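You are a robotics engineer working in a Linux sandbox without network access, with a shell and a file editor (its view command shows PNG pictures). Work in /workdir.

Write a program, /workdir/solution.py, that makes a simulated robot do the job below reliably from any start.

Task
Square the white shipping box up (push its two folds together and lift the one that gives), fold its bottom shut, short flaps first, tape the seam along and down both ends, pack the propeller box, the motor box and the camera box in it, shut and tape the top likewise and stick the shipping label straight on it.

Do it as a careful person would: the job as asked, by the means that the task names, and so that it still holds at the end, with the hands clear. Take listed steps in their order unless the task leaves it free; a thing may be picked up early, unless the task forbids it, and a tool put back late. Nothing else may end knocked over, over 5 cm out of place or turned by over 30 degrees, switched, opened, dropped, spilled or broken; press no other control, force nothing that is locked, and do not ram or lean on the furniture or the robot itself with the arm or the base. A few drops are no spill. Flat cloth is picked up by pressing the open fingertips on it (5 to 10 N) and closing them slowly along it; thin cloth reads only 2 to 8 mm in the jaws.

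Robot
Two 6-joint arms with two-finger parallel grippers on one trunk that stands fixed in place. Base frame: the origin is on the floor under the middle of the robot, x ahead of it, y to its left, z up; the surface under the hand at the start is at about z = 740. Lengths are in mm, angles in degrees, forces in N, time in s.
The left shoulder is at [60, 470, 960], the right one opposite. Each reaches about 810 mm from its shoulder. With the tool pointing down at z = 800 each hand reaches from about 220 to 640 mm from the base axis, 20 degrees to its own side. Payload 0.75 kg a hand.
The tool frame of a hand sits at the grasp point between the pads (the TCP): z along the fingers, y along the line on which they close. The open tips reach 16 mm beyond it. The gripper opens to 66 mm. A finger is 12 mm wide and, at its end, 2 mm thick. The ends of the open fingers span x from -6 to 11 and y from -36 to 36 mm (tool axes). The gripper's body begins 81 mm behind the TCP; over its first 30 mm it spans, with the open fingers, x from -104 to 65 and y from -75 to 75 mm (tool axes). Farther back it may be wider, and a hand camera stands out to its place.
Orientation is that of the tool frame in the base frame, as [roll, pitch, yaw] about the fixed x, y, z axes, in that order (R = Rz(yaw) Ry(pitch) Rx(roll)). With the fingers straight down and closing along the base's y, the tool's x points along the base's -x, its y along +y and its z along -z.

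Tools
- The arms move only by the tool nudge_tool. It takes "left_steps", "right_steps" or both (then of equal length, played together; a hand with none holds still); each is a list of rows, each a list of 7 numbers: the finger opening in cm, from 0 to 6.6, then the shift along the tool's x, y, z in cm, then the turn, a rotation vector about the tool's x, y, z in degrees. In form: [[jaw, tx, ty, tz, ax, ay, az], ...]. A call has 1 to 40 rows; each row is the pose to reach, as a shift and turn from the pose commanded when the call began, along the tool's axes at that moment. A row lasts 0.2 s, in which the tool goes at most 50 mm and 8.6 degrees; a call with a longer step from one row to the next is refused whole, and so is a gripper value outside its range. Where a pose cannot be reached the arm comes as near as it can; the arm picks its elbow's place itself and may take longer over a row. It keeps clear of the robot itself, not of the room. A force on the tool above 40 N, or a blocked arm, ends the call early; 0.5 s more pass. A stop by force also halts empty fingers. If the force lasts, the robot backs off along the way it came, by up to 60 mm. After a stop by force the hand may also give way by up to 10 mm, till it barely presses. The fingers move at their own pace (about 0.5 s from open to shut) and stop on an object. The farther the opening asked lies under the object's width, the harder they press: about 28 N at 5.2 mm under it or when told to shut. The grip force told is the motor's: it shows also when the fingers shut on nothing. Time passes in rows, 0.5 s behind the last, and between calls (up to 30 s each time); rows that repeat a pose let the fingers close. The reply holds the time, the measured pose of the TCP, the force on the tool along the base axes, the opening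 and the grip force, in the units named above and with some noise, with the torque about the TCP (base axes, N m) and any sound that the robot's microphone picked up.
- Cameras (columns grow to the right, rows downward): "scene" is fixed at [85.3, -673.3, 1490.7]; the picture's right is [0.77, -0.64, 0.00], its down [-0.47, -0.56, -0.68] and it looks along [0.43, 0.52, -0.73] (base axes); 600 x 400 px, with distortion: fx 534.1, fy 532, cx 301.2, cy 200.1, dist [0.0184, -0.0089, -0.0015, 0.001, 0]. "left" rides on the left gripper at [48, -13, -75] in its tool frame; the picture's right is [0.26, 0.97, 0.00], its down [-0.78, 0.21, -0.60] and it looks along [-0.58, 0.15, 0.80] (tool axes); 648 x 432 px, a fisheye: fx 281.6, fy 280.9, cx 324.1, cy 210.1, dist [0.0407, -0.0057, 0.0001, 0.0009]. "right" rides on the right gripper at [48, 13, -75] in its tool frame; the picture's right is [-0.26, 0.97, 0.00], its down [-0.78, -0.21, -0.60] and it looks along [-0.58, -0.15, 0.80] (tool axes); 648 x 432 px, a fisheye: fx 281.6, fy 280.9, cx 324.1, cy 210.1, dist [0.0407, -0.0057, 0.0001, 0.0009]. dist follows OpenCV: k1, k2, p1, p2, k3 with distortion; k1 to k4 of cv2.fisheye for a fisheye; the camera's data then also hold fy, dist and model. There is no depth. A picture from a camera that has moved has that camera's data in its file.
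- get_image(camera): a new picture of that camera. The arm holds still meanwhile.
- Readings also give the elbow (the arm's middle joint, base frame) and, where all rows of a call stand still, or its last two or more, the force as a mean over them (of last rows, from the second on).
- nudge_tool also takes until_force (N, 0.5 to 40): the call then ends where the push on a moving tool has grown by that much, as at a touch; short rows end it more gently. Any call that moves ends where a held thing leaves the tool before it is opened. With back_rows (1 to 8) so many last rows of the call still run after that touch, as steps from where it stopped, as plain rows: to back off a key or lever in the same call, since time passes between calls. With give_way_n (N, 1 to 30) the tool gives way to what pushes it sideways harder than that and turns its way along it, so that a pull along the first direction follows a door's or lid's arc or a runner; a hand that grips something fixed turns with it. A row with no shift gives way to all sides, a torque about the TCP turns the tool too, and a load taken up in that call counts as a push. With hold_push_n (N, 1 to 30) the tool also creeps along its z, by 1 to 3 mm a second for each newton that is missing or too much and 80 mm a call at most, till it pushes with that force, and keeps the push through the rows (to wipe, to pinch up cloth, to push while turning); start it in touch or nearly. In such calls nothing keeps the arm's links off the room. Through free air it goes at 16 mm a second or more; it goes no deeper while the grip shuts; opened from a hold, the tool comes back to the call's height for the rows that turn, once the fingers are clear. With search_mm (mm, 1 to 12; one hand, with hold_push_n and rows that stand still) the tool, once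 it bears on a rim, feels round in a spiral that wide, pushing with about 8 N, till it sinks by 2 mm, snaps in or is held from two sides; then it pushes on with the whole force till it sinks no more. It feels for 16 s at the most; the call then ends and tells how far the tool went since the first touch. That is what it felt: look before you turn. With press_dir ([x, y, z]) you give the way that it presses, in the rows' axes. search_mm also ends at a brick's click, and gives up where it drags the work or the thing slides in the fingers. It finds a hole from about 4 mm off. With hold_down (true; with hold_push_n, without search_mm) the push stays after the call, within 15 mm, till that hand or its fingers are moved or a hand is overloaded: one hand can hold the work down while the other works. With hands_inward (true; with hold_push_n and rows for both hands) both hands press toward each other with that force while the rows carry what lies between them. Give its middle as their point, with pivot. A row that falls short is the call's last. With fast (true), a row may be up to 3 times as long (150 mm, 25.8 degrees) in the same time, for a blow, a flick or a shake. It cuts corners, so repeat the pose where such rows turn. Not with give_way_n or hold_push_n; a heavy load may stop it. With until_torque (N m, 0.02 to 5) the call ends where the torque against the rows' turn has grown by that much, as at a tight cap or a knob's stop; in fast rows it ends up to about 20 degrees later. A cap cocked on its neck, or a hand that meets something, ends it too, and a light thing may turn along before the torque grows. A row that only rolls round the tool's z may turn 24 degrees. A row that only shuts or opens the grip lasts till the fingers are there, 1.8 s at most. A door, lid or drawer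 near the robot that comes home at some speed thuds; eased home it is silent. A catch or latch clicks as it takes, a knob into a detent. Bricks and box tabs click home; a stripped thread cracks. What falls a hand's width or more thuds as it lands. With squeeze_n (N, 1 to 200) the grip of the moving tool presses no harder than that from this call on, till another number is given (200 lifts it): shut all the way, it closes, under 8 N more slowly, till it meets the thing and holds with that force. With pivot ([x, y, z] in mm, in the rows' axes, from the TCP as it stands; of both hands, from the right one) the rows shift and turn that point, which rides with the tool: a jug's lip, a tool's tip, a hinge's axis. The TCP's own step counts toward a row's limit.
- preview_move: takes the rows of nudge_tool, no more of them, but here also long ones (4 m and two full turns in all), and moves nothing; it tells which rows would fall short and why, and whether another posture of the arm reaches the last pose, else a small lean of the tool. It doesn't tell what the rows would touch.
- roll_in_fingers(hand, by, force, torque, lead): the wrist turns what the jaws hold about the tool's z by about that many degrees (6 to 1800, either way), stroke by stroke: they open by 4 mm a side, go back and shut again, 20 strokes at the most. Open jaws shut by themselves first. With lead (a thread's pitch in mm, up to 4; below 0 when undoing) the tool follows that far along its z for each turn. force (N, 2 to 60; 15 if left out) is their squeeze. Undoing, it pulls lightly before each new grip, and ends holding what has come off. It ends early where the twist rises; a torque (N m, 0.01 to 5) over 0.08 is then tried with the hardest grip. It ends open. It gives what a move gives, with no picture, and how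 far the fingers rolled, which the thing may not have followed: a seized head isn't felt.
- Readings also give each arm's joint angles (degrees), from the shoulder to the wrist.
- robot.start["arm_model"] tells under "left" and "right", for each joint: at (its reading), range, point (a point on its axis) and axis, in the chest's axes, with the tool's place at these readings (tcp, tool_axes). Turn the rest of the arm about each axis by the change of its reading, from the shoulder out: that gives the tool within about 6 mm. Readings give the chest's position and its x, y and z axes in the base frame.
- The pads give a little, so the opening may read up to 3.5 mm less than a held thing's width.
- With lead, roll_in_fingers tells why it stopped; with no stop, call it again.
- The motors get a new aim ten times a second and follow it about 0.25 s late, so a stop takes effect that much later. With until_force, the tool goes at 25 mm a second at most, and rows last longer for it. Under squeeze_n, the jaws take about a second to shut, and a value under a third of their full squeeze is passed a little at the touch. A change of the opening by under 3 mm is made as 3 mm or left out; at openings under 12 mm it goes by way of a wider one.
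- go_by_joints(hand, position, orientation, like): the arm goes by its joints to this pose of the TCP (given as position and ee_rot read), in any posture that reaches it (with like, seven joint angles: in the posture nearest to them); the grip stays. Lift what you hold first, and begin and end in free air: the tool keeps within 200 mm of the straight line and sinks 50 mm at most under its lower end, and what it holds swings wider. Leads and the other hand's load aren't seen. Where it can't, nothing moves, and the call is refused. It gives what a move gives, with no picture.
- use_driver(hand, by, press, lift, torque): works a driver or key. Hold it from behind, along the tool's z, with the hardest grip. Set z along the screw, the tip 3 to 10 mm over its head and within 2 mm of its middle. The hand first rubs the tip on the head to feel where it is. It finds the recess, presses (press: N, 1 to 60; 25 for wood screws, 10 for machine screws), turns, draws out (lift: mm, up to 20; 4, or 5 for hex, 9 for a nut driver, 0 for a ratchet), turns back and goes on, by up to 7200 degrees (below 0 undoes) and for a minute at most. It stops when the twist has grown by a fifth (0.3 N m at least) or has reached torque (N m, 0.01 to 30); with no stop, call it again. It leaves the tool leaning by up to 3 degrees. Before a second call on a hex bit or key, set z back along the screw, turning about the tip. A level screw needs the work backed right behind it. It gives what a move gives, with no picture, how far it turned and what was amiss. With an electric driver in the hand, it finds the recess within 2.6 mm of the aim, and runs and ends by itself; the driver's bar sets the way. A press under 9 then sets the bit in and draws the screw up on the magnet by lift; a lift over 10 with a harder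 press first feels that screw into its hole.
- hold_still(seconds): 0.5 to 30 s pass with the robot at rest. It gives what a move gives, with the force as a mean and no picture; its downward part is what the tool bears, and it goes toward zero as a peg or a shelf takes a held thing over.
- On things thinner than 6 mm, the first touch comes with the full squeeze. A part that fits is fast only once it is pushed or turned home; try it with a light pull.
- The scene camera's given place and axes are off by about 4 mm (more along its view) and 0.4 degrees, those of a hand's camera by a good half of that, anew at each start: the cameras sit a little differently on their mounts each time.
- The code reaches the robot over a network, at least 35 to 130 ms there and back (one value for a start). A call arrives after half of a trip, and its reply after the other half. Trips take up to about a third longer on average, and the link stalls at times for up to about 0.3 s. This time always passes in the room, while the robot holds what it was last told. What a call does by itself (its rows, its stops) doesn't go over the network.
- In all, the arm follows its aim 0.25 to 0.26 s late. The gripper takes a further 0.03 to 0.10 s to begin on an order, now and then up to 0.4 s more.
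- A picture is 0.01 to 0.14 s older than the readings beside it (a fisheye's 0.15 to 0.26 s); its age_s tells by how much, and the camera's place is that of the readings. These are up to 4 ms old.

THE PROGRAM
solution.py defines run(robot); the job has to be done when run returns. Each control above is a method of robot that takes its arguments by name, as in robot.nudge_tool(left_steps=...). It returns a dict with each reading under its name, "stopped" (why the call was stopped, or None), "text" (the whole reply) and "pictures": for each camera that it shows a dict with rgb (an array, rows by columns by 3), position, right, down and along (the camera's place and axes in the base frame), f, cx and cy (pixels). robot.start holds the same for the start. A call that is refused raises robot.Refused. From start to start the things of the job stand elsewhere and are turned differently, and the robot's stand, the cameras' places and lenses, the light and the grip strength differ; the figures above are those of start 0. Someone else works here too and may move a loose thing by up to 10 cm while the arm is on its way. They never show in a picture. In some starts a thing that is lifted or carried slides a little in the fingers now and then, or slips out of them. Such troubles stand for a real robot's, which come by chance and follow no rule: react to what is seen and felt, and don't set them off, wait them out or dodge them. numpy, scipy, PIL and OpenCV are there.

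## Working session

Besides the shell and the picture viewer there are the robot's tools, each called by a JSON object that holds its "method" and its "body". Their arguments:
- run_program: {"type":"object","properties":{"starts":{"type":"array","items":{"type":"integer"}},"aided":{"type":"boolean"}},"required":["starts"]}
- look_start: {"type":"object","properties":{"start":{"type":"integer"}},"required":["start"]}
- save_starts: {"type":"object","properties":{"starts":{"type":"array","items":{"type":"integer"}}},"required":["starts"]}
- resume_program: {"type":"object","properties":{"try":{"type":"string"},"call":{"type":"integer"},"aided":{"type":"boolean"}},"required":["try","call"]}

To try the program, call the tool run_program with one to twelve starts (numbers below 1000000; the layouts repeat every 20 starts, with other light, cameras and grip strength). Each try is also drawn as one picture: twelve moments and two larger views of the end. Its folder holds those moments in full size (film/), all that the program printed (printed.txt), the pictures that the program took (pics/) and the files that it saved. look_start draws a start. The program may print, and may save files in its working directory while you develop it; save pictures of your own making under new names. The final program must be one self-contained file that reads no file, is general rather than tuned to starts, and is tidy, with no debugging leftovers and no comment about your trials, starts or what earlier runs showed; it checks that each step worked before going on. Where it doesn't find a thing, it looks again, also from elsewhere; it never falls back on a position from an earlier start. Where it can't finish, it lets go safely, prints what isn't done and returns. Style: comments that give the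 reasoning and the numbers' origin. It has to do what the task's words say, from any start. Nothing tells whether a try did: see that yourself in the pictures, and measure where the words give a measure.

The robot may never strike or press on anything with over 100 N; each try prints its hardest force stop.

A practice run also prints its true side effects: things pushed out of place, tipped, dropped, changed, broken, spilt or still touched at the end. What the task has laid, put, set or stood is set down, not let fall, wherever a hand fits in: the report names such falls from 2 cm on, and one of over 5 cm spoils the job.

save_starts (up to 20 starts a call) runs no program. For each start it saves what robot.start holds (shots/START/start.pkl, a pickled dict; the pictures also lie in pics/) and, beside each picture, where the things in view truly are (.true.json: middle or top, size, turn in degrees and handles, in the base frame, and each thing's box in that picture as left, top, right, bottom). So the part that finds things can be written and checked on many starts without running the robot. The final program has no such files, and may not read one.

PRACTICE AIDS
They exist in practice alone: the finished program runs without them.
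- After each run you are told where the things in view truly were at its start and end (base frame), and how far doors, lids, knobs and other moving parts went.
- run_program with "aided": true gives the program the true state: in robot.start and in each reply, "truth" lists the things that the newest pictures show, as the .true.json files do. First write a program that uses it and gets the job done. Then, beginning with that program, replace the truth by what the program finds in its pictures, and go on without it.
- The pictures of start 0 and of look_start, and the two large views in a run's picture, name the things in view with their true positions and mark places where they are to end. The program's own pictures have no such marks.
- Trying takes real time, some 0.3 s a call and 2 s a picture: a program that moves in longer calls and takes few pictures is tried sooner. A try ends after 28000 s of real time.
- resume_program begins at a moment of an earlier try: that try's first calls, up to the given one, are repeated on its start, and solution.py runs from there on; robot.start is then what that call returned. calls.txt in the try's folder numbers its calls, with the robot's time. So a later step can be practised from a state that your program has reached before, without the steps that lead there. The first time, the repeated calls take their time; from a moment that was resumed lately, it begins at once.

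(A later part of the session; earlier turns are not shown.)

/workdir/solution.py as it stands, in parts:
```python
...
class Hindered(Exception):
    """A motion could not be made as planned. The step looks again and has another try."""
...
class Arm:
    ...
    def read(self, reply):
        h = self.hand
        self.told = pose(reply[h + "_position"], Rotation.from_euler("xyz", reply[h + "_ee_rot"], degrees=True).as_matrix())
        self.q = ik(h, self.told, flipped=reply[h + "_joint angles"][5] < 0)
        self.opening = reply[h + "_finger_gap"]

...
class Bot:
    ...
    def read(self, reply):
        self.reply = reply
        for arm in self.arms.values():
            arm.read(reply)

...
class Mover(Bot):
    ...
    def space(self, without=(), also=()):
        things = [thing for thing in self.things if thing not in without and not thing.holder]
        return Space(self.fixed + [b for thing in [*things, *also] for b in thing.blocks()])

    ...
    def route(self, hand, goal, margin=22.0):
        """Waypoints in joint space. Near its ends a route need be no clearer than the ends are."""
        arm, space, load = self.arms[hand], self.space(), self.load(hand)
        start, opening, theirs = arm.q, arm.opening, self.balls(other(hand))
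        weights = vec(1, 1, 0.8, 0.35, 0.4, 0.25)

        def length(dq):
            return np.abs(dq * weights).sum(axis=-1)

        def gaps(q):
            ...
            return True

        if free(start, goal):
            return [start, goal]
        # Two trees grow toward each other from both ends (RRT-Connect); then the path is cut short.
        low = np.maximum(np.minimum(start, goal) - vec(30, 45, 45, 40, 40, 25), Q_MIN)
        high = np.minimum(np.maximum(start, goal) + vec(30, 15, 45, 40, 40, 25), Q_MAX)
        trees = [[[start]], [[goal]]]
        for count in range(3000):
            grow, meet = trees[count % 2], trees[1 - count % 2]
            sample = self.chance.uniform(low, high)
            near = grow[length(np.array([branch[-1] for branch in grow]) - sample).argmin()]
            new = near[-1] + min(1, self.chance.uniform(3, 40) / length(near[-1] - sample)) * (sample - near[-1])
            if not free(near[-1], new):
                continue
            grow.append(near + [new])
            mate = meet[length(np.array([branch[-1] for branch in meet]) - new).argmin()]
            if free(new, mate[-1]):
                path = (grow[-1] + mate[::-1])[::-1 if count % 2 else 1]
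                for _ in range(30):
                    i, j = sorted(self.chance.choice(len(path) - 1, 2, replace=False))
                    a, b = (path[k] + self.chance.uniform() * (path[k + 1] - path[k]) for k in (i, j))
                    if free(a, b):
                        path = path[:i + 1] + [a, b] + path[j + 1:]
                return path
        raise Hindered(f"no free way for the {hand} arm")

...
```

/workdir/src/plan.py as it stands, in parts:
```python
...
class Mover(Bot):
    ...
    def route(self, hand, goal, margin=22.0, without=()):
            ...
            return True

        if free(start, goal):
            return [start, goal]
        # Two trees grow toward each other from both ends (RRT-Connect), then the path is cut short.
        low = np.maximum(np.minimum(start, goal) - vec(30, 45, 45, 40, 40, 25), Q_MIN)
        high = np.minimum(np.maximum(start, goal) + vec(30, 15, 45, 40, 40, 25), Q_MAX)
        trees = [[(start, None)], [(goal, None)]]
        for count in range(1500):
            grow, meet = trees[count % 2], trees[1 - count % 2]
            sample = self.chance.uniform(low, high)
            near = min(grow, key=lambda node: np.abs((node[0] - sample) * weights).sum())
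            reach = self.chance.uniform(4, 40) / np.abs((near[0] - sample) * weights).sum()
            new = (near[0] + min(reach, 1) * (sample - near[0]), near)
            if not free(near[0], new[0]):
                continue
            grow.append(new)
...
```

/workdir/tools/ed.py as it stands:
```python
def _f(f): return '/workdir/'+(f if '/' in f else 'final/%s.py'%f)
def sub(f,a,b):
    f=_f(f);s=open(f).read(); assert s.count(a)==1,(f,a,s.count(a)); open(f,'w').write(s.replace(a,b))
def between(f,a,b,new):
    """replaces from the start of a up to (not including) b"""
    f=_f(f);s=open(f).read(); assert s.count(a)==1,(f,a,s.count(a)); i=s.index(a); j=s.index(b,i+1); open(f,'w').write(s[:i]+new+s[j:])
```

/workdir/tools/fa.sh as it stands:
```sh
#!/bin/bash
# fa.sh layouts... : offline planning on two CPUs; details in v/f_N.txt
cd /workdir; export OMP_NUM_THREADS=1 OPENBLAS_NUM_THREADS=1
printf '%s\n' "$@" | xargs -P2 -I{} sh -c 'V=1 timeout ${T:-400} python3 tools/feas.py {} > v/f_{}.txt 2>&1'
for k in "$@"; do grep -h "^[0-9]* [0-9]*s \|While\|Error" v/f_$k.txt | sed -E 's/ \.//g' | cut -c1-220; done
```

```bash
cd /workdir; cat > /tmp/e.py <<'EOF'
exec(open('/workdir/tools/ed.py').read())
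sub('3plan','''        """Waypoints in joint space. Near its ends a route need be no clearer than the ends are."""''','''        """Waypoints in joint space. Near its ends a route need be no clearer than the ends are; in a strait the margin shrinks."""''')
sub('3plan','for count in range(3000):','for count in range(1500):')
sub('3plan','''        raise Hindered(f"no free way for the {hand} arm")''','''        if margin > 10:
            return self.route(hand, goal, margin - 7)
        raise Hindered(f"no free way for the {hand} arm")''')
EOF
python3 /tmp/e.py; cat r.sh; cat src/dev.py; (T=300 tools/fa.sh 23 24 25 26 29 30 31 32 33 34 35 36 > v/fa_all.txt 2>&1 &) ; ./r.sh; wc -l solution.py
```

```text
#!/bin/bash
# r.sh [run call [stop_at]]: dev build
cd /workdir; : > /tmp/r.py
[ -n "$1" ] && [ "$1" != - ] && echo "RESUME = ('$(basename $(ls -d runs/$1*|head -1))', $2)" >> /tmp/r.py
[ -n "$3" ] && echo "STOP_AT = \"$3\"" >> /tmp/r.py
./b.sh final/*.py src/dev.py /tmp/r.py $EXTRA


# ---- development only
import pickle, time, traceback
np.set_printoptions(precision=1, suppress=True, linewidth=220)
_out = open('out.txt', 'w'); _print = print
def log(*a): _print(*a, file=_out, flush=True)
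MAX_H = 3; _h = []
def print(*a):
    _print(str(a[0])[:110]); log('PRINT', *a); _h.append(1)
    if len(_h) >= MAX_H and 'While' in a[0]: raise SystemExit
RESUME = None; VERB = False
TRUE = {'shipping box': 'white shipping box', 'tape gun': 'blue tape gun'}
class Count:
    def __init__(s, r): s.r = r; s.start = r.start; s.n = 0; s.Refused = r.Refused; s.truth = {}; s.heard = []; s.t = 0
    def __getattr__(s, k):
        f = getattr(s.r, k)
        def g(**kw):
            s.n += 1
            try: r = f(**kw)
            except s.Refused as e: log('  call', s.n, k, 'REFUSED', str(e)[:150]); raise
            s.t = r.get('t', s.t)
            if k == 'get_image':
                for x in r.get('truth') or []: s.truth[x['name']] = dict(x, n=s.n)
                return r
            extra = [l for l in r.get('text', '').split('\n') if l and not l.startswith(('t:', 'left_', 'right_', 'chest', 'left joints', 'right joints', 'stopped in')) and 'stops so far' not in l]
            s.heard += ['%d:%s' % (s.n, l[7:30]) for l in extra if l.startswith('heard')]; extra = [l for l in extra if not l.startswith('heard')]
            if r.get('stopped') or extra: log('  call', s.n, 'STOP', (r.get('stopped') or '')[:100], [e[:120] for e in extra])
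            return r
        return g
class Pick(pickle.Pickler):
    def persistent_id(s, o):
        if isinstance(o, Count): return 'robot'
        if isinstance(o, type) and globals().get(o.__name__) is o: return o.__name__
class Unpick(pickle.Unpickler):
    def persistent_load(s, k): return None if k == 'robot' else globals()[k]
_share = share
def share(shots, points, colour, outward=None):
    v = _share(shots, points, colour, outward)
    if colour == MAT or v < 0.9: log('    share', colour, len(points), '%.2f' % v)
    return v
class Dev(Job):
    def views(s, targets, *a):
        shots = super().views(targets, *a)
        if a:
            rim = s.box.rim()
            log('    tape', *[''.join('.+#'[int(2.99 * _share(shots, apply(rim, [(x, side * 113.5, z) for x in (-9, 0, 9)]), TAPE, side * rim[:3, 1]))] for z in range(-2, -75, -5)) for side in (-1, 1)],
                ''.join('.+#'[int(2.99 * _share(shots, apply(rim, [(x, y, CARD) for x in (-9, 9)]), TAPE, Z))] for y in range(-108, 109, 6)),
                'facing', *['%.2f' % (unit(x.frames()[0][:3, 3] - t) @ rim[:3, 1]) for x, t in zip(shots[1:], targets)])
        return shots
    def n(s): return s.robot.n
    def shoot(s, camera):
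        shot = super().shoot(camera); shot.n = s.n(); shot.camera = camera
        s.__dict__.setdefault('cams', {})[s.n()] = (camera, shot.frames()[0], np.vstack([true_balls(a, a.q, a.opening) for a in s.arms.values()])); return shot
    def tell(s, thing):
        tr = s.robot.truth; fresh = lambda k: tr[k] if k in tr and tr[k]['n'] > s.n() - 4 else None
        if thing is s.box:
            a = ' '.join(''.join(w[0] for w in k.replace('white shipping ', '').split()[1:3]).upper() + '=%.0f' % v['now'] for k, v in sorted(tr.items()) if 'now' in v and fresh(k) and abs(v['now']) > 3)
            t = fresh('white shipping box'); off = ''
            if t:
                W = [T @ [CARD / 2, 0, 0, 1] for T in thing.frames()[6::3]]
                d = min((w[:3] - t['centre'] for w in W), key=np.linalg.norm); off = 'off %s yaw %s tilt %s' % (d, t.get('yaw'), t.get('tilt'))
            return '%s %s fl %s met %.2f | %s %s' % (thing.stance, thing.where.value, thing.flaps.value.round(), thing.met, off, a)
        t = fresh(next((k for k in tr if thing.name in k and (thing.name != 'label' or k.endswith('label'))), ''))
        T = thing.frame()
        return '%s %s %.1f met %.2f | %s' % (thing.name, T[:3, 3], heading(T[:, 0]), thing.met, 'off %s yaw %s tilt %s' % (T[:3, 3] - t['centre'], t.get('yaw'), t.get('tilt')) if t else '')
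    def look(s, thing, *g):
        shots = super().look(thing, *g); thing.met = max([x.met for x in g] or [-1])
        log('  ', s.n(), 'look', s.tell(thing), *(['%.2f' % x.met for x in g] if VERB else [])); s.dump(); return shots
    def arrive(s, thing, **poses):
        super().arrive(thing, **poses)
        if thing is not s.box and VERB: log('  ', s.n(), 'arrive', s.tell(thing))
    def hold(s, hand, thing, grasp):
        r = super().hold(hand, thing, grasp); D = inv(grasp) @ r
        if VERB or thing.met < 0.5 or (np.array(gap(grasp, r)) > [5, 5]).any(): log('  ', s.n(), 'hold', s.tell(thing), 'moved', D[:3, 3], logr(D[:3, :3]))
        return r
    def do(s, action, thing, *args, touching=()):
        b = s.best(-200, s.space([thing, *touching]), action, thing, *args); n = s.n()
        log(' ', n, action.__name__, thing.name[:6], *(['room %.0f' % b.room, b.way] if b else ['NO ROOM']), *[a.where.value for a in args if isinstance(a, Box)])
        if b and b.room < 4: why(s, s.space([thing, *touching]), action, thing, *args, *b.way, top=2, print=lambda *a: log('     ', *a))
        try: super().do(action, thing, *args, touching=touching)
        finally:
            if s.robot.heard: log('    heard', ' '.join(s.robot.heard)); s.robot.heard = []
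    def dump(s): pickle.dump(s.__dict__.get('cams'), open('cams.pkl', 'wb'))
    def attempt(s, name, act):
        with open('state%d.pkl' % s.n(), 'wb') as f: Pick(f).dump(s.__dict__)
        log('STEP', s.n(), name, 't=%.0f cpu=%.0f' % (s.robot.t, time.process_time()))
        if name == STOP_AT: raise SystemExit
        return super().attempt(name, act)
    def take_over(s, *hands):
        if not (RESUME and s.n() == RESUME[1]): super().take_over(*hands)
    def work(s):
        if RESUME: s.gun_home = s.home
        super().work()
    def survey(s):
        if RESUME: return
        super().survey()
        log('  survey', *['%.2f' % t.met for t in s.things[:6]], s.box.where.value, *[s.arms[h].errors.value[:6] for h in HANDS])
STOP_AT = None
exec(open('/workdir/tools/why.py').read())
def run(robot):
    job = Dev.__new__(Dev) if RESUME else Dev(Count(robot))
    if RESUME:
        d = Unpick(open('/workdir/runs/%s/state%d.pkl' % RESUME, 'rb')).load(); d['robot'] = Count(robot); job.__dict__.update(dict(jams=0, jammed=False, skew=None), **d); job.robot.n = RESUME[1]
        for a in job.arms.values(): a.jaw_sent = a.jaw
        Dev.home = job.gun_home
    try: job.run()
    except SystemExit: pass
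    except Exception: log(traceback.format_exc())
    job.dump(); log('END', job.n(), 't=%.0f cpu=%.0f' % (job.robot.t, time.process_time()))
built 2330
2330 solution.py
```

{"method": "run_program", "body": {"starts": [40,41,42,44], "aided": true}}

```text
start 40: the program ran to its end; ended at 1327 s after 723 calls; force stops 0; side effects: none; picture: runs/088_start40/film.png
truly, at the start (base frame, mm): propeller box middle [374.0, 52.0, 755.0], turned -94.0 degrees; white shipping box inside top [400.0, -158.0, 818.0], turned -98.0 degrees; motor box middle [264.0, 161.0, 760.0], turned 46.0 degrees; camera box middle [236.0, -9.0, 757.0], turned -100.0 degrees; shipping label middle [492.0, 113.0, 815.0], turned -78.0 degrees; white shipping box back bottom flap middle [334.0, -300.0, 751.0], turned to 0.0 degrees (shut 90.0, open 0.0); white shipping box front bottom flap middle [357.0, -152.0, 742.0], turned to 0.0 degrees (shut 90.0, open 0.0); white shipping box left bottom flap middle [366.0, -117.0, 748.0], turned to 0.0 degrees (shut 90.0, open 0.0); white shipping box back wall middle [422.0, -313.0, 751.0], turned to 178.0 degrees (shut 90.0, open 0.0); white shipping box left wall middle [450.0, -130.0, 748.0], turned to 2.0 degrees (shut 90.0, open 0.0); white shipping box back top flap middle [510.0, -326.0, 751.0], turned to 0.0 degrees (shut 90.0, open 0.0); white shipping box front top flap middle [532.0, -178.0, 742.0], turned to 0.0 degrees (shut 90.0, open 0.0); white shipping box left top flap middle [534.0, -143.0, 748.0], turned to 0.0 degrees (shut 90.0, open 0.0); leaflet middle [680.0, -192.0, 873.0], turned -100.0 degrees; label feeder middle [518.0, 119.0, 777.0], turned -78.0 degrees; blue tape gun middle [428.0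, -532.0, 769.0], turned 5.0 degrees
truly, at the end (base frame, mm): white shipping box middle [343.0, -132.0, 792.0], turned 145.0 degrees; shipping label middle [402.0, -43.0, 845.0], turned -125.0 degrees; nose camera middle [232.0, 480.0, 750.0], turned -90.0 degrees; green clip-in battery middle [330.0, 447.0, 754.0], turned -90.0 degrees; blue tape gun middle [426.0, -531.0, 769.0], turned 5.0 degrees; purple flight controller middle [230.0, 550.0, 745.0], turned -90.0 degrees; top plate middle [333.0, 540.0, 747.0], turned -90.0 degrees; red trainer propeller middle [481.0, 500.0, 750.0], turned 0.0 degrees; speed controller deck middle [275.0, 660.0, 752.0], turned -90.0 degrees; white shipping box front top flap middle [365.0, -101.0, 843.0], turned to 90.2 degrees (shut 90.0, open 0.0)
truly, parts that move: white shipping box back bottom flap turns from 90 (shut) to 0 (open) degrees: 0 at the start, -1.3 to 90.3 on the way, 90 at the end; white shipping box front bottom flap turns from 90 (shut) to 0 (open) degrees: 0 at the start, 0 to 90.3 on the way, 90 at the end; white shipping box left bottom flap turns from 90 (shut) to 0 (open) degrees: 0 at the start, -0.8 to 154.1 on the way, 89.7 at the end; white shipping box back wall turns from 90 (shut) to 0 (open) degrees: 178 at the start, 49.4 to 178 on the way, 92.6 at the end; white shipping box left wall turns from 90 (shut) to 0 (open) degrees: 2 at the start, 2 to 130.6 on the way, 87.4 at the end; white shipping box back top flap turns from 90 (shut) to 0 (open) degrees: 0 at the start, -65.1 to 90.3 on the way, 90.3 at the end; white shipping box front top flap turns from 90 (shut) to 0 (open) degrees: 0 at the start, -66.4 to 90.4 on the way, 90.2 at the end; white shipping box left top flap turns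 from 90 (shut) to 0 (open) degrees: 0 at the start, -0.4 to 155.1 on the way, 91.2 at the end
The box is packed, taped and labelled.

start 41: the program ran to its end; ended at 748 s after 439 calls; force stops 7, the hardest at 50 N; side effects: none; picture: runs/088_start41/film.png
truly, at the start (base frame, mm): white shipping box middle [346.0, -149.0, 742.0], turned -60.0 degrees; propeller box middle [339.0, 127.0, 755.0], turned -83.0 degrees; white shipping box inside top [307.0, -171.0, 818.0], turned -60.0 degrees; motor box middle [257.0, 23.0, 760.0], turned 11.0 degrees; camera box middle [233.0, 169.0, 757.0], turned -111.0 degrees; shipping label middle [504.0, 105.0, 815.0], turned -96.0 degrees; white shipping box back wall middle [420.0, -280.0, 751.0], turned to 178.0 degrees (shut 90.0, open 0.0); white shipping box back top flap middle [497.0, -236.0, 751.0], turned to 0.0 degrees (shut 90.0, open 0.0); white shipping box back bottom flap middle [343.0, -324.0, 751.0], turned to 0.0 degrees (shut 90.0, open 0.0); label feeder middle [530.0, 102.0, 777.0], turned -96.0 degrees; white shipping box left top flap middle [403.0, -77.0, 748.0], turned to 0.0 degrees (shut 90.0, open 0.0); blue tape gun middle [388.0, -489.0, 769.0], turned 13.0 degrees; white shipping box left wall middle [329.0, -119.0, 748.0], turned to 2.0 degrees (shut 90.0, open 0.0); white shipping box front top flap middle [424.0, -106.0, 742.0], turned to 0.0 degrees (shut 90.0, open 0.0); white shipping box front bottom flap middle [269.0, -193.0, 742.0], turned to 0.0 degrees (shut 90.0, open 0.0); leaflet middle [733.0, -315.0, 873.0], turned -90.0 degrees
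truly, at the end (base frame, mm): white shipping box middle [338.0, -120.0, 866.0], turned -22.0 degrees; propeller box middle [496.0, 257.0, 755.0], turned 0.0 degrees; white shipping box inside top [366.0, -48.0, 911.0], turned -22.0 degrees; motor box middle [234.0, 279.0, 760.0], turned 0.0 degrees; camera box middle [334.0, 256.0, 757.0], turned -135.0 degrees; shipping label middle [504.0, 105.0, 815.0], turned -96.0 degrees; white shipping box right bottom flap middle [438.0, -75.0, 912.0], turned to 91.3 degrees (shut 90.0, open 0.0); white shipping box left bottom flap middle [300.0, -24.0, 910.0], turned to 94.9 degrees (shut 90.0, open 0.0); white shipping box left wall middle [265.0, -8.0, 866.0], turned to 87.5 degrees (shut 90.0, open 0.0); white shipping box right wall middle [473.0, -90.0, 866.0], turned to 87.5 degrees (shut 90.0, open 0.0); white shipping box back bottom flap middle [386.0, -15.0, 917.0], turned to 90.2 degrees (shut 90.0, open 0.0); white shipping box front bottom flap middle [352.0, -84.0, 917.0], turned to 90.4 degrees (shut 90.0, open 0.0); white shipping box back wall middle [400.0, 21.0, 866.0], turned to 92.5 degrees (shut 90.0, open 0.0); white shipping box front top flap middle [338.0, -120.0, 778.0], turned to -0.8 degrees (shut 90.0, open 0.0); label feeder middle [530.0, 102.0, 777.0], turned -96.0 degrees; leaflet middle [733.0, -315.0, 873.0], turned -90.0 degrees
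truly, parts that move: white shipping box back wall turns from 90 (shut) to 0 (open) degrees: 178 at the start, 48.2 to 178 on the way, 92.5 at the end; white shipping box back top flap turns from 90 (shut) to 0 (open) degrees: 0 at the start, -0.8 to 2.2 on the way, 1 at the end; white shipping box back bottom flap turns from 90 (shut) to 0 (open) degrees: 0 at the start, -1.4 to 90.4 on the way, 90.2 at the end; white shipping box left top flap turns from 90 (shut) to 0 (open) degrees: 0 at the start, 0 to 0 on the way, 0 at the end; white shipping box left wall turns from 90 (shut) to 0 (open) degrees: 2 at the start, 2 to 131.8 on the way, 87.5 at the end; white shipping box front top flap turns from 90 (shut) to 0 (open) degrees: 0 at the start, -0.9 to 6.3 on the way, -0.8 at the end; white shipping box front bottom flap turns from 90 (shut) to 0 (open) degrees: 0 at the start, 0 to 90.5 on the way, 90.4 at the end; white shipping box left bottom flap turns from 90 (shut) to 0 (open) degrees: 0 at the start, -0.8 to 153.8 on the way, 94.9 at the end
While trying to open the flat box: a hand met something.
While trying to bend the long top flaps out: stopped in row 12 (left hand): the force on the tool passed its l
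While trying to bend the long top flaps out: stopped in row 11 (left hand): the force on the tool passed its l

start 42: the program ran to its end; ended at 1211 s after 677 calls; force stops 0; side effects: none; picture: runs/088_start42/film.png
truly, at the start (base frame, mm): white shipping box middle [327.0, -126.0, 742.0], turned -94.0 degrees; propeller box middle [381.0, 81.0, 755.0], turned -83.0 degrees; white shipping box inside top [283.0, -123.0, 818.0], turned -94.0 degrees; motor box middle [258.0, 96.0, 760.0], turned -87.0 degrees; camera box middle [317.0, 213.0, 757.0], turned -154.0 degrees; shipping label middle [489.0, 138.0, 815.0], turned -85.0 degrees; white shipping box left wall middle [330.0, -91.0, 748.0], turned to 2.0 degrees (shut 90.0, open 0.0); white shipping box left top flap middle [415.0, -97.0, 748.0], turned to 0.0 degrees (shut 90.0, open 0.0); white shipping box left bottom flap middle [245.0, -85.0, 748.0], turned to 0.0 degrees (shut 90.0, open 0.0); white shipping box front top flap middle [416.0, -133.0, 742.0], turned to 0.0 degrees (shut 90.0, open 0.0); white shipping box front bottom flap middle [239.0, -120.0, 742.0], turned to 0.0 degrees (shut 90.0, open 0.0); white shipping box back wall middle [317.0, -276.0, 751.0], turned to 178.0 degrees (shut 90.0, open 0.0); white shipping box back top flap middle [406.0, -282.0, 751.0], turned to 0.0 degrees (shut 90.0, open 0.0); white shipping box back bottom flap middle [228.0, -270.0, 751.0], turned to 0.0 degrees (shut 90.0, open 0.0); white shipping box right wall middle [315.0, -311.0, 744.0], turned to 2.0 degrees (shut 90.0, open 0.0); white shipping box right top flap middle [399.0, -317.0, 744.0], turned to -0.0 degrees (shut 90.0, open 0.0)
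truly, at the end (base frame, mm): white shipping box middle [300.0, -98.0, 866.0], turned -38.0 degrees; propeller box middle [271.0, 320.0, 755.0], turned 0.0 degrees; white shipping box inside top [347.0, -37.0, 911.0], turned -38.0 degrees; motor box middle [415.0, 321.0, 760.0], turned 0.0 degrees; camera box middle [317.0, 213.0, 757.0], turned -154.0 degrees; shipping label middle [489.0, 138.0, 815.0], turned -85.0 degrees; green clip-in battery middle [330.0, 497.0, 754.0], turned -90.0 degrees; nose camera middle [232.0, 530.0, 750.0], turned -90.0 degrees; purple flight controller middle [230.0, 600.0, 745.0], turned -90.0 degrees; top plate middle [333.0, 590.0, 747.0], turned -90.0 degrees; red trainer propeller middle [481.0, 550.0, 750.0], turned 0.0 degrees; white shipping box left wall middle [262.0, 30.0, 866.0], turned to 87.4 degrees (shut 90.0, open 0.0); blue tape gun middle [494.0, -634.0, 769.0], turned 7.0 degrees; white shipping box left bottom flap middle [291.0, 5.0, 913.0], turned to 90.4 degrees (shut 90.0, open 0.0); white shipping box front bottom flap middle [324.0, -68.0, 917.0], turned to 90.2 degrees (shut 90.0, open 0.0); white shipping box right bottom flap middle [409.0, -84.0, 912.0], turned to 92.1 degrees (shut 90.0, open 0.0)
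truly, parts that move: white shipping box left wall turns from 90 (shut) to 0 (open) degrees: 2 at the start, 2 to 130.6 on the way, 87.4 at the end; white shipping box left top flap turns from 90 (shut) to 0 (open) degrees: 0 at the start, 0 to 0 on the way, -0 at the end; white shipping box left bottom flap turns from 90 (shut) to 0 (open) degrees: 0 at the start, -0.3 to 155.6 on the way, 90.4 at the end; white shipping box front top flap turns from 90 (shut) to 0 (open) degrees: 0 at the start, 0 to 4 on the way, 1 at the end; white shipping box front bottom flap turns from 90 (shut) to 0 (open) degrees: 0 at the start, -0.9 to 90.3 on the way, 90.2 at the end; white shipping box back wall turns from 90 (shut) to 0 (open) degrees: 178 at the start, 49.4 to 178 on the way, 92.6 at the end; white shipping box back top flap turns from 90 (shut) to 0 (open) degrees: 0 at the start, -0.6 to 1.1 on the way, 0.5 at the end; white shipping box back bottom flap turns from 90 (shut) to 0 (open) degrees: 0 at the start, -0.9 to 90.4 on the way, 90.4 at the end
While trying to tape the bottom: the tape gun has left the fingers.
Giving up: could not tape the bottom. Not done: tape the bottom; turn the box over; bend the long top flaps ou

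start 44: the program ran to its end; ended at 588 s after 342 calls; force stops 0; side effects: parcel gun is still touched; picture: runs/088_start44/film.png
truly, at the start (base frame, mm): white shipping box middle [436.0, -221.0, 742.0], turned -79.0 degrees; propeller box middle [444.0, -9.0, 755.0], turned -91.0 degrees; white shipping box inside top [392.0, -229.0, 818.0], turned -79.0 degrees; motor box middle [323.0, -36.0, 760.0], turned -28.0 degrees; camera box middle [382.0, 144.0, 757.0], turned -2.0 degrees; shipping label middle [527.0, 34.0, 815.0], turned -80.0 degrees; white shipping box back bottom flap middle [376.0, -384.0, 751.0], turned to 0.0 degrees (shut 90.0, open 0.0); white shipping box back wall middle [464.0, -368.0, 751.0], turned to 178.0 degrees (shut 90.0, open 0.0); white shipping box right bottom flap middle [387.0, -418.0, 744.0], turned to -0.0 degrees (shut 90.0, open 0.0); label feeder middle [553.0, 38.0, 777.0], turned -80.0 degrees; white shipping box front bottom flap middle [349.0, -237.0, 742.0], turned to 0.0 degrees (shut 90.0, open 0.0); white shipping box right wall middle [470.0, -403.0, 744.0], turned to 2.0 degrees (shut 90.0, open 0.0); white shipping box left bottom flap middle [346.0, -202.0, 748.0], turned to 0.0 degrees (shut 90.0, open 0.0); white shipping box left wall middle [430.0, -186.0, 748.0], turned to 2.0 degrees (shut 90.0, open 0.0); white shipping box back top flap middle [551.0, -352.0, 751.0], turned to 0.0 degrees (shut 90.0, open 0.0); white shipping box right top flap middle [554.0, -387.0, 744.0], turned to -0.0 degrees (shut 90.0, open 0.0)
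truly, at the end (base frame, mm): white shipping box middle [331.0, -111.0, 866.0], turned -40.0 degrees; propeller box middle [353.0, 283.0, 755.0], turned 0.0 degrees; white shipping box inside top [381.0, -52.0, 911.0], turned -40.0 degrees; motor box middle [493.0, 277.0, 760.0], turned 0.0 degrees; camera box middle [382.0, 144.0, 757.0], turned -2.0 degrees; shipping label middle [527.0, 34.0, 815.0], turned -81.0 degrees; blue tape gun middle [445.0, -696.0, 835.0], turned 13.0 degrees; nose camera middle [331.0, 480.0, 750.0], turned -90.0 degrees; purple flight controller middle [330.0, 550.0, 745.0], turned -90.0 degrees; green clip-in battery middle [430.0, 447.0, 754.0], turned -90.0 degrees; top plate middle [433.0, 540.0, 747.0], turned -90.0 degrees; white shipping box left wall middle [298.0, 18.0, 866.0], turned to 87.4 degrees (shut 90.0, open 0.0); speed controller deck middle [375.0, 660.0, 752.0], turned -90.0 degrees; white shipping box left bottom flap middle [326.0, -7.0, 908.0], turned to 98.0 degrees (shut 90.0, open 0.0)
truly, parts that move: white shipping box back bottom flap turns from 90 (shut) to 0 (open) degrees: 0 at the start, -1.6 to 90.5 on the way, 46.7 at the end; white shipping box back wall turns from 90 (shut) to 0 (open) degrees: 178 at the start, 49 to 178 on the way, 92.6 at the end; white shipping box right bottom flap turns from 90 (shut) to 0 (open) degrees: -0 at the start, -0.6 to 155.3 on the way, 97.8 at the end; white shipping box front bottom flap turns from 90 (shut) to 0 (open) degrees: 0 at the start, -1.5 to 90.5 on the way, 46.3 at the end; white shipping box right wall turns from 90 (shut) to 0 (open) degrees: 2 at the start, 2 to 131 on the way, 87.4 at the end; white shipping box left bottom flap turns from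 90 (shut) to 0 (open) degrees: 0 at the start, -1 to 155.8 on the way, 98 at the end; white shipping box left wall turns from 90 (shut) to 0 (open) degrees: 2 at the start, 2 to 131 on the way, 87.4 at the end; white shipping box back top flap turns from 90 (shut) to 0 (open) degrees: 0 at the start, -0.2 to 1.4 on the way, 1 at the end
While trying to tape the bottom: the tape gun has slid in the fingers.
While trying to tape the bottom: the tape gun has slid in the fingers.
While trying to tape the bottom: the tape gun has slid in the fingers.
```

```bash
cd /workdir; cat v/fa_all.txt; for k in 41 42 44; do echo == $k; sed -E 's/ +/ /g' runs/088_start$k/out.txt | cut -c1-200 | tail -42; done
```

```text
23 140s park:p park:c slide:25 park:m carry:24 carry:20 carry:20 carry:16
24 60s pick:-0 park:p park:m slide:21 carry:28 carry:18 park:c carry:26 carry:31 shove:2
25 81s slide:16 carry:28 carry:29 carry:35 park:c pick:2 carry:28 shove:27
26 113s park:p park:m slide:18 park:c carry:20 carry:23 carry:18 pick:7 carry:28
29 69s park:p park:m slide:25 carry:28 carry:24 park:m carry:35 carry:14 shove:10
30 149s park:p park:m slide:16 carry:28 park:c carry:24 carry:28 carry:35
31 74s park:p slide:34 carry:28 carry:29 carry:60 pick:3 carry:34 shove:15
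32 80s park:p park:c slide:25 park:m carry:28 carry:24 carry:35 carry:40 shove:11
33 87s park:p park:m slide:37 carry:28 carry:29 NOPARK:c carry:27 NOPARK:c park:c carry:22 shove:19
34 106s park:p slide:16 carry:28 carry:29 park:m carry:38 pick:1 carry:17
35 170s park:p slide:30 carry:28 carry:24 carry:35 carry:34
36 77s park:m park:c slide:12 carry:28 carry:24 pick:3 carry:18 shove:10
== 41
 176 open_up shippi room 20 ()
 197 look lying [ 391.5 -166. 10.2 37.5] fl [0. 0. 0. 0.] met 0.69 | off [-5.5 2. -0.2] yaw -80.0 tilt 0 BW=143 LW=37 RW=37
STEP 197 stand the box bottom up t=320 cpu=13
 197 stand_up shippi room 20 (1,) [333. -87. 10. 47.5]
 213 look on flaps [326.7 -99.7 10.3 48.4] fl [-1. -1. 2. -1.] met 0.73 | off [-6. 2. -0.5] yaw -80.0 tilt 90 BW=131 LW=49 RW=49
STEP 213 square the box t=358 cpu=14
 213 carry shippi room 21 ((0, 0),) [326.7 -99.7 10.3 90. ]
 235 look on flaps [325.5 -99.4 10.8 89.9] fl [-1. -0. 0. 0.] met 0.63 | off [-7. 1.5 -0.5] yaw -79.0 tilt 90 BW=91 LW=89 RW=89
STEP 235 fold the bottom's short flaps t=398 cpu=15
 235 carry shippi room 23 ((0, 0),) [360. -45. 48. 89.9]
 255 look on flaps [356.6 -42.4 48.7 88.4] fl [-2. -0. -1. -0.] met 0.71 | off [-6.6 1.4 -0.5] yaw -41.0 tilt 90 BW=92 LW=88 RW=88
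 255 crease shippi room 34 ((12, 12),)
 call 267 STOP stopped in row 3 (left hand): the held thing left the tool; the commanded pose is now the measured o []
 277 look on flaps [353.6 -42.7 48.2 87.5] fl [86. 86. -1. -0.] met 0.76 | off [-8. -0.6 -0.5] yaw -42.0 tilt 90 BW=93 LB=94 LW=87 RB=94 RW=87
STEP 277 fold the bottom's long flaps t=464 cpu=17
 277 fold shippi room 39 ((35, 35),)
 296 look on flaps [350.6 -44.7 48.2 87.5] fl [86. 86. 44. 45.] met 0.71 | off [-5.9 2.3 -0.5] yaw -42.0 tilt 90 BB=46 BW=93 FB=46 LB=94 LW=87 RB=94 RW=87
STEP 296 tape the bottom t=490 cpu=19
 296 pick tape g room 33 ()
 305 hold tape gun [ 406.5 -698.1 769.2] 21.1 met 0.48 | off [-4.5 1.9 0.2] yaw 20.0 tilt 0 moved [0. 0. 0.] [0. 0. 0.]
 306 tape shippi room 27 (55, 0)
 heard 326:rip 327:rip 330:rip 331:rip 335:rip, rip, rip, rip 336:rip 343:rip 344:rip 348:snap
 349 put tape g room 29 ()
 365 look on flaps [351.9 -46.4 48.5 87.3] fl [90. 90. 90. 89.] met 0.63 | off [-6.5 2.5 -0.5] yaw -42.0 tilt 90 BB=90 BW=93 FB=90 LB=92 LW=87 RB=91 RW=87
 tape ############... ###########.... ##################################### facing 0.67 -0.47
STEP 375 turn the box over t=633 cpu=20
 375 flip shippi room 16 (50, -45) [360. -45. 75. 87.3]
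 400 look on bottom [359.4 -46.4 64.4 87.8] fl [-0. 0. 1. 1.] met 0.73 | off [ -6.2 1.7 -73.8] yaw -25.0 tilt 90 BB=90 BW=92 FB=90 LB=90 LW=88 RB=90 RW=88
STEP 400 bend the long top flaps out t=692 cpu=29
 400 carry shippi room 24 ((0, 0),) [360. -18. 48. 87.8]
 call 408 STOP stopped in row 6 (left hand): the force on the tool passed its limit at 50 N (the readings are from []
 call 411 STOP stopped in row 7 (left hand): the force on the tool passed its limit at 47 N (the readings are from []
 call 414 STOP stopped in row 12 (left hand): the force on the tool passed its limit at 44 N (the readings are from []
PRINT While trying to bend the long top flaps out: stopped in row 12 (left hand): the force on the tool passed its limit at 44 N (the readings are from after the stop); the commanded pose is now the m
 423 look on bottom [358.1 -46.9 66.4 87.9] fl [0. 0. 1. 1.] met 0.73 | off [ -7.2 2. -73.8] yaw -23.0 tilt 90 BB=90 BW=92 FB=90 LB=94 LW=88 RB=91 RW=88
STEP 423 bend the long top flaps out t=725 cpu=30
 423 carry shippi room 22 ((0, 0),) [360. -18. 48. 87.9]
 call 431 STOP stopped in row 6 (left hand): the force on the tool passed its limit at 48 N (the readings are from []
 call 434 STOP stopped in row 7 (left hand): the force on the tool passed its limit at 46 N (the readings are from []
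 call 437 STOP stopped in row 11 (left hand): the force on the tool passed its limit at 44 N (the readings are from []
PRINT While trying to bend the long top flaps out: stopped in row 11 (left hand): the force on the tool passed its limit at 44 N (the readings are from after the stop); the commanded pose is now the m
END 439 t=748 cpu=30
== 42
 357 hold tape gun [ 218.1 59.9 1163.7] -47.0 met 0.69 | off [-3.9 -1.1 0.7] yaw -38.0 tilt 91 moved [-3.2 -1. -3.2] [ 0.3 -3.6 -3.9]
 373 look on flaps [339.2 -30.4 52.1 87.5] fl [90. 90. 90. 89.] met 0.84 | off [-4.5 0.1 -0.5] yaw -38.0 tilt 90 BB=90 BW=93 FB=90 LB=90 LW=87 RB=92 RW=87
 tape ............... ###########.... ##################################### facing 0.67 -0.47
 share (5, 2, 8) 14 0.00
STEP 383 tape the bottom t=691 cpu=86
 383 pick tape g room 31 ()
 call 397 STOP stopped in row 6 (right hand): the held thing left the tool; the commanded pose is now the measured []
PRINT While trying to tape the bottom: the tape gun has left the fingers.
 406 look on flaps [339.3 -30.3 52.1 87.5] fl [90. 90. 90. 89.] met -1.00 | off [-4.3 0.2 -0.5] yaw -38.0 tilt 90 BB=90 BW=93 FB=90 LB=90 LW=87 RB=92 RW=87
 411 look tape gun [ 479.2 -637.7 769. ] 5.7 met -1.00 | off [-6.8 -0.7 0. ] yaw 5.0 tilt 0
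 tape ............... ###########+... ##################################### facing 0.66 -0.47
 share (5, 2, 8) 14 0.00
STEP 421 tape the bottom t=749 cpu=87
 421 pick tape g room 40 ()
 432 tape shippi room 22 (55, 0)
 heard 454:rip 458:rip, rip, rip, rip 459:rip 465:rip 468:rip 469:rip 473:snap
 474 put tape g room 43 ()
 475 hold tape gun [ 222. 57.5 1166.6] -47.7 met 0.68 | off [-4. -0.5 0.6] yaw -39.0 tilt 91 moved [-2.2 -1. -3.1] [ 0.1 -3.8 -3.4]
 478 hold tape gun [ 475.1 -636. 837.9] 8.1 met 0.61 | off [-9.9 -5. 1.9] yaw 10.0 tilt 7 moved [-0.6 0.9 3.8] [1. 4.2 3.3]
 491 look on flaps [340.6 -33.5 52.1 87.4] fl [90. 90. 90. 89.] met 0.85 | off [-5.2 1.1 -0.5] yaw -38.0 tilt 90 BB=90 BW=93 FB=90 LB=90 LW=87 RB=92 RW=87
 tape ............... ###########.... ##################################### facing 0.66 -0.47
 share (5, 2, 8) 14 0.00
STEP 501 tape the bottom t=898 cpu=89
 501 pick tape g room 39 ()
 514 tape shippi room 21 (55, 0)
 heard 537:rip, rip 541:rip, rip, rip, rip 542:rip 548:rip 551:rip, rip 555:snap
 556 put tape g room 44 ()
 560 hold tape gun [ 476.1 -637.5 835.8] 8.1 met 0.65 | off [-9.9 -5.5 2.8] yaw 10.0 tilt 8 moved [0. 0.8 3.9] [1. 5.4 3.5]
 577 look on flaps [342.7 -36.6 52. 87.5] fl [90. 90. 90. 89.] met 0.83 | off [-5.1 1. -0.5] yaw -38.0 tilt 90 BB=90 BW=93 FB=90 LB=90 LW=87 RB=92 RW=87
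 tape ............... ##########+.... ##################################### facing 0.66 -0.47
 share (5, 2, 8) 14 0.00
STEP 587 tape the bottom t=1049 cpu=91
 587 pick tape g room 40 ()
 599 tape shippi room 19 (55, 0)
 644 put tape g room 48 ()
 645 hold tape gun [ 227.2 55.5 1169.5] -18.9 met 0.65 | off [-5.8 -1.5 1.5] yaw -15.0 tilt 98 moved [-2.8 -0.8 0.8] [ 1.3 7.7 -1.4]
 648 hold tape gun [ 477. -639.9 832.9] 7.4 met 0.69 | off [-12. -4.9 2.9] yaw 9.0 tilt 11 moved [-0.3 0.5 4.1] [-0.6 9.3 1.5]
 665 look on flaps [345. -39.5 51.8 87.6] fl [90. 90. 90. 89.] met 0.85 | off [-4.9 0.2 -0.5] yaw -38.0 tilt 90 BB=90 BW=93 FB=90 LB=90 LW=87 RB=92 RW=87
 tape ............... ###########.... ##################################### facing 0.66 -0.47
 share (5, 2, 8) 14 0.00
PRINT Giving up: could not tape the bottom. Not done: tape the bottom; turn the box over; bend the long top flaps out; pack the propeller box; pack the motor box; pack the camera box; fold the top's s
END 677 t=1211 cpu=93
== 44
STEP 159 stand the box bottom up t=275 cpu=10
 159 stand_up shippi room 14 (1,) [333. -87. 10. 47.1]
 175 look on flaps [325.4 -96.8 9.9 44.2] fl [-1. -0. 0. 2.] met 0.69 | off [-2.1 4.8 -0.5] yaw -80.0 tilt 90 BW=135 LW=45 RW=45
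STEP 175 square the box t=315 cpu=12
 175 carry shippi room 23 ((0, 0),) [325.4 -96.8 9.9 90. ]
 196 look on flaps [328.2 -94.4 10. 89.3] fl [-1. -1. 1. 2.] met 0.67 | off [-0.5 2.2 -0.5] yaw -80.0 tilt 90 BW=91 LW=89 RW=89
STEP 196 fold the bottom's short flaps t=356 cpu=13
 196 carry shippi room 16 ((0, 20),) [383.3 -55.7 52.2 89.3]
 216 look on flaps [384.2 -54.6 52.5 88.4] fl [ 0. -2. 2. -1.] met 0.73 | off [-1.2 2.8 -0.5] yaw -38.0 tilt 90 BW=92 LW=88 RW=88
 216 crease shippi room 14 ((12, 22),)
 call 227 STOP stopped in row 3 (left hand): the held thing left the tool; the commanded pose is now the measured o []
 238 look on flaps [382.2 -52.3 49.8 87.2] fl [86. 86. -1. 0.] met 0.78 | off [-1. 2.5 -0.5] yaw -40.0 tilt 90 BW=93 LB=102 LW=87 RB=102 RW=87
STEP 238 fold the bottom's long flaps t=432 cpu=24
 238 fold shippi room 39 ((35, 35),)
 258 look on flaps [382.2 -52.5 49.7 87.6] fl [86. 86. 46. 45.] met 0.76 | off [-0.8 2.1 -0.5] yaw -40.0 tilt 90 BB=47 BW=93 FB=46 LB=98 LW=87 RB=98 RW=87
STEP 258 tape the bottom t=460 cpu=25
 258 pick tape g room 47 ()
 275 tape shippi room 29 (55, 25)
 276 hold tape gun [ 428.8 -700.4 834.2] 12.3 met 0.54 | off [-3.2 1.6 1.2] yaw 12.0 tilt 22 moved [ 2.5 -0. 4.6] [ 1. 22.2 0.7]
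PRINT While trying to tape the bottom: the tape gun has slid in the fingers.
 276 put tape g room -2 ()
 put room -2
 -2 right table [ 403. -723. 771.]
 38 right things [ 403. -723. 779.] 21 [ 260. -777. 761.]
 292 look on flaps [382.1 -52.2 49.8 87.5] fl [86. 86. 47. 45.] met 0.76 | off [-1. 2.4 -0.5] yaw -40.0 tilt 90 BB=47 BW=93 FB=46 LB=98 LW=87 RB=98 RW=87
STEP 292 tape the bottom t=512 cpu=27
 292 pick tape g room 45 ()
 308 hold tape gun [ 442.7 -697.9 768.3] 9.9 met 0.65 | off [-0.3 2.1 -0.7] yaw 9.0 tilt 0 moved [ 5.7 -0.3 -0.9] [ 1.1 -2.5 -0. ]
 309 tape shippi room 29 (55, 25)
 310 hold tape gun [ 435.7 -699.7 834.9] 11.1 met 0.53 | off [-3.3 1.3 1.9] yaw 11.0 tilt 22 moved [ 3.8 -0.2 5.5] [ 0.9 22.4 0.8]
PRINT While trying to tape the bottom: the tape gun has slid in the fingers.
 310 put tape g room -3 ()
 put room -3
 -3 right table [ 410. -720. 771.]
 43 right things [ 410. -720. 771.] 15 [ 347. -791. 817.]
 329 look on flaps [382.1 -52.5 49.7 87.5] fl [86. 86. 47. 45.] met 0.75 | off [-1. 2.1 -0.5] yaw -40.0 tilt 90 BB=47 BW=93 FB=46 LB=98 LW=87 RB=98 RW=87
STEP 329 tape the bottom t=566 cpu=28
 329 pick tape g room 50 ()
 341 tape shippi room 29 (55, 25)
 342 hold tape gun [ 441.9 -694.3 836.5] 13.3 met 0.61 | off [-3.1 1.7 1.5] yaw 13.0 tilt 21 moved [ 2.2 -0.1 6.1] [ 0.9 21. 0.7]
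PRINT While trying to tape the bottom: the tape gun has slid in the fingers.
END 342 t=588 cpu=29
```

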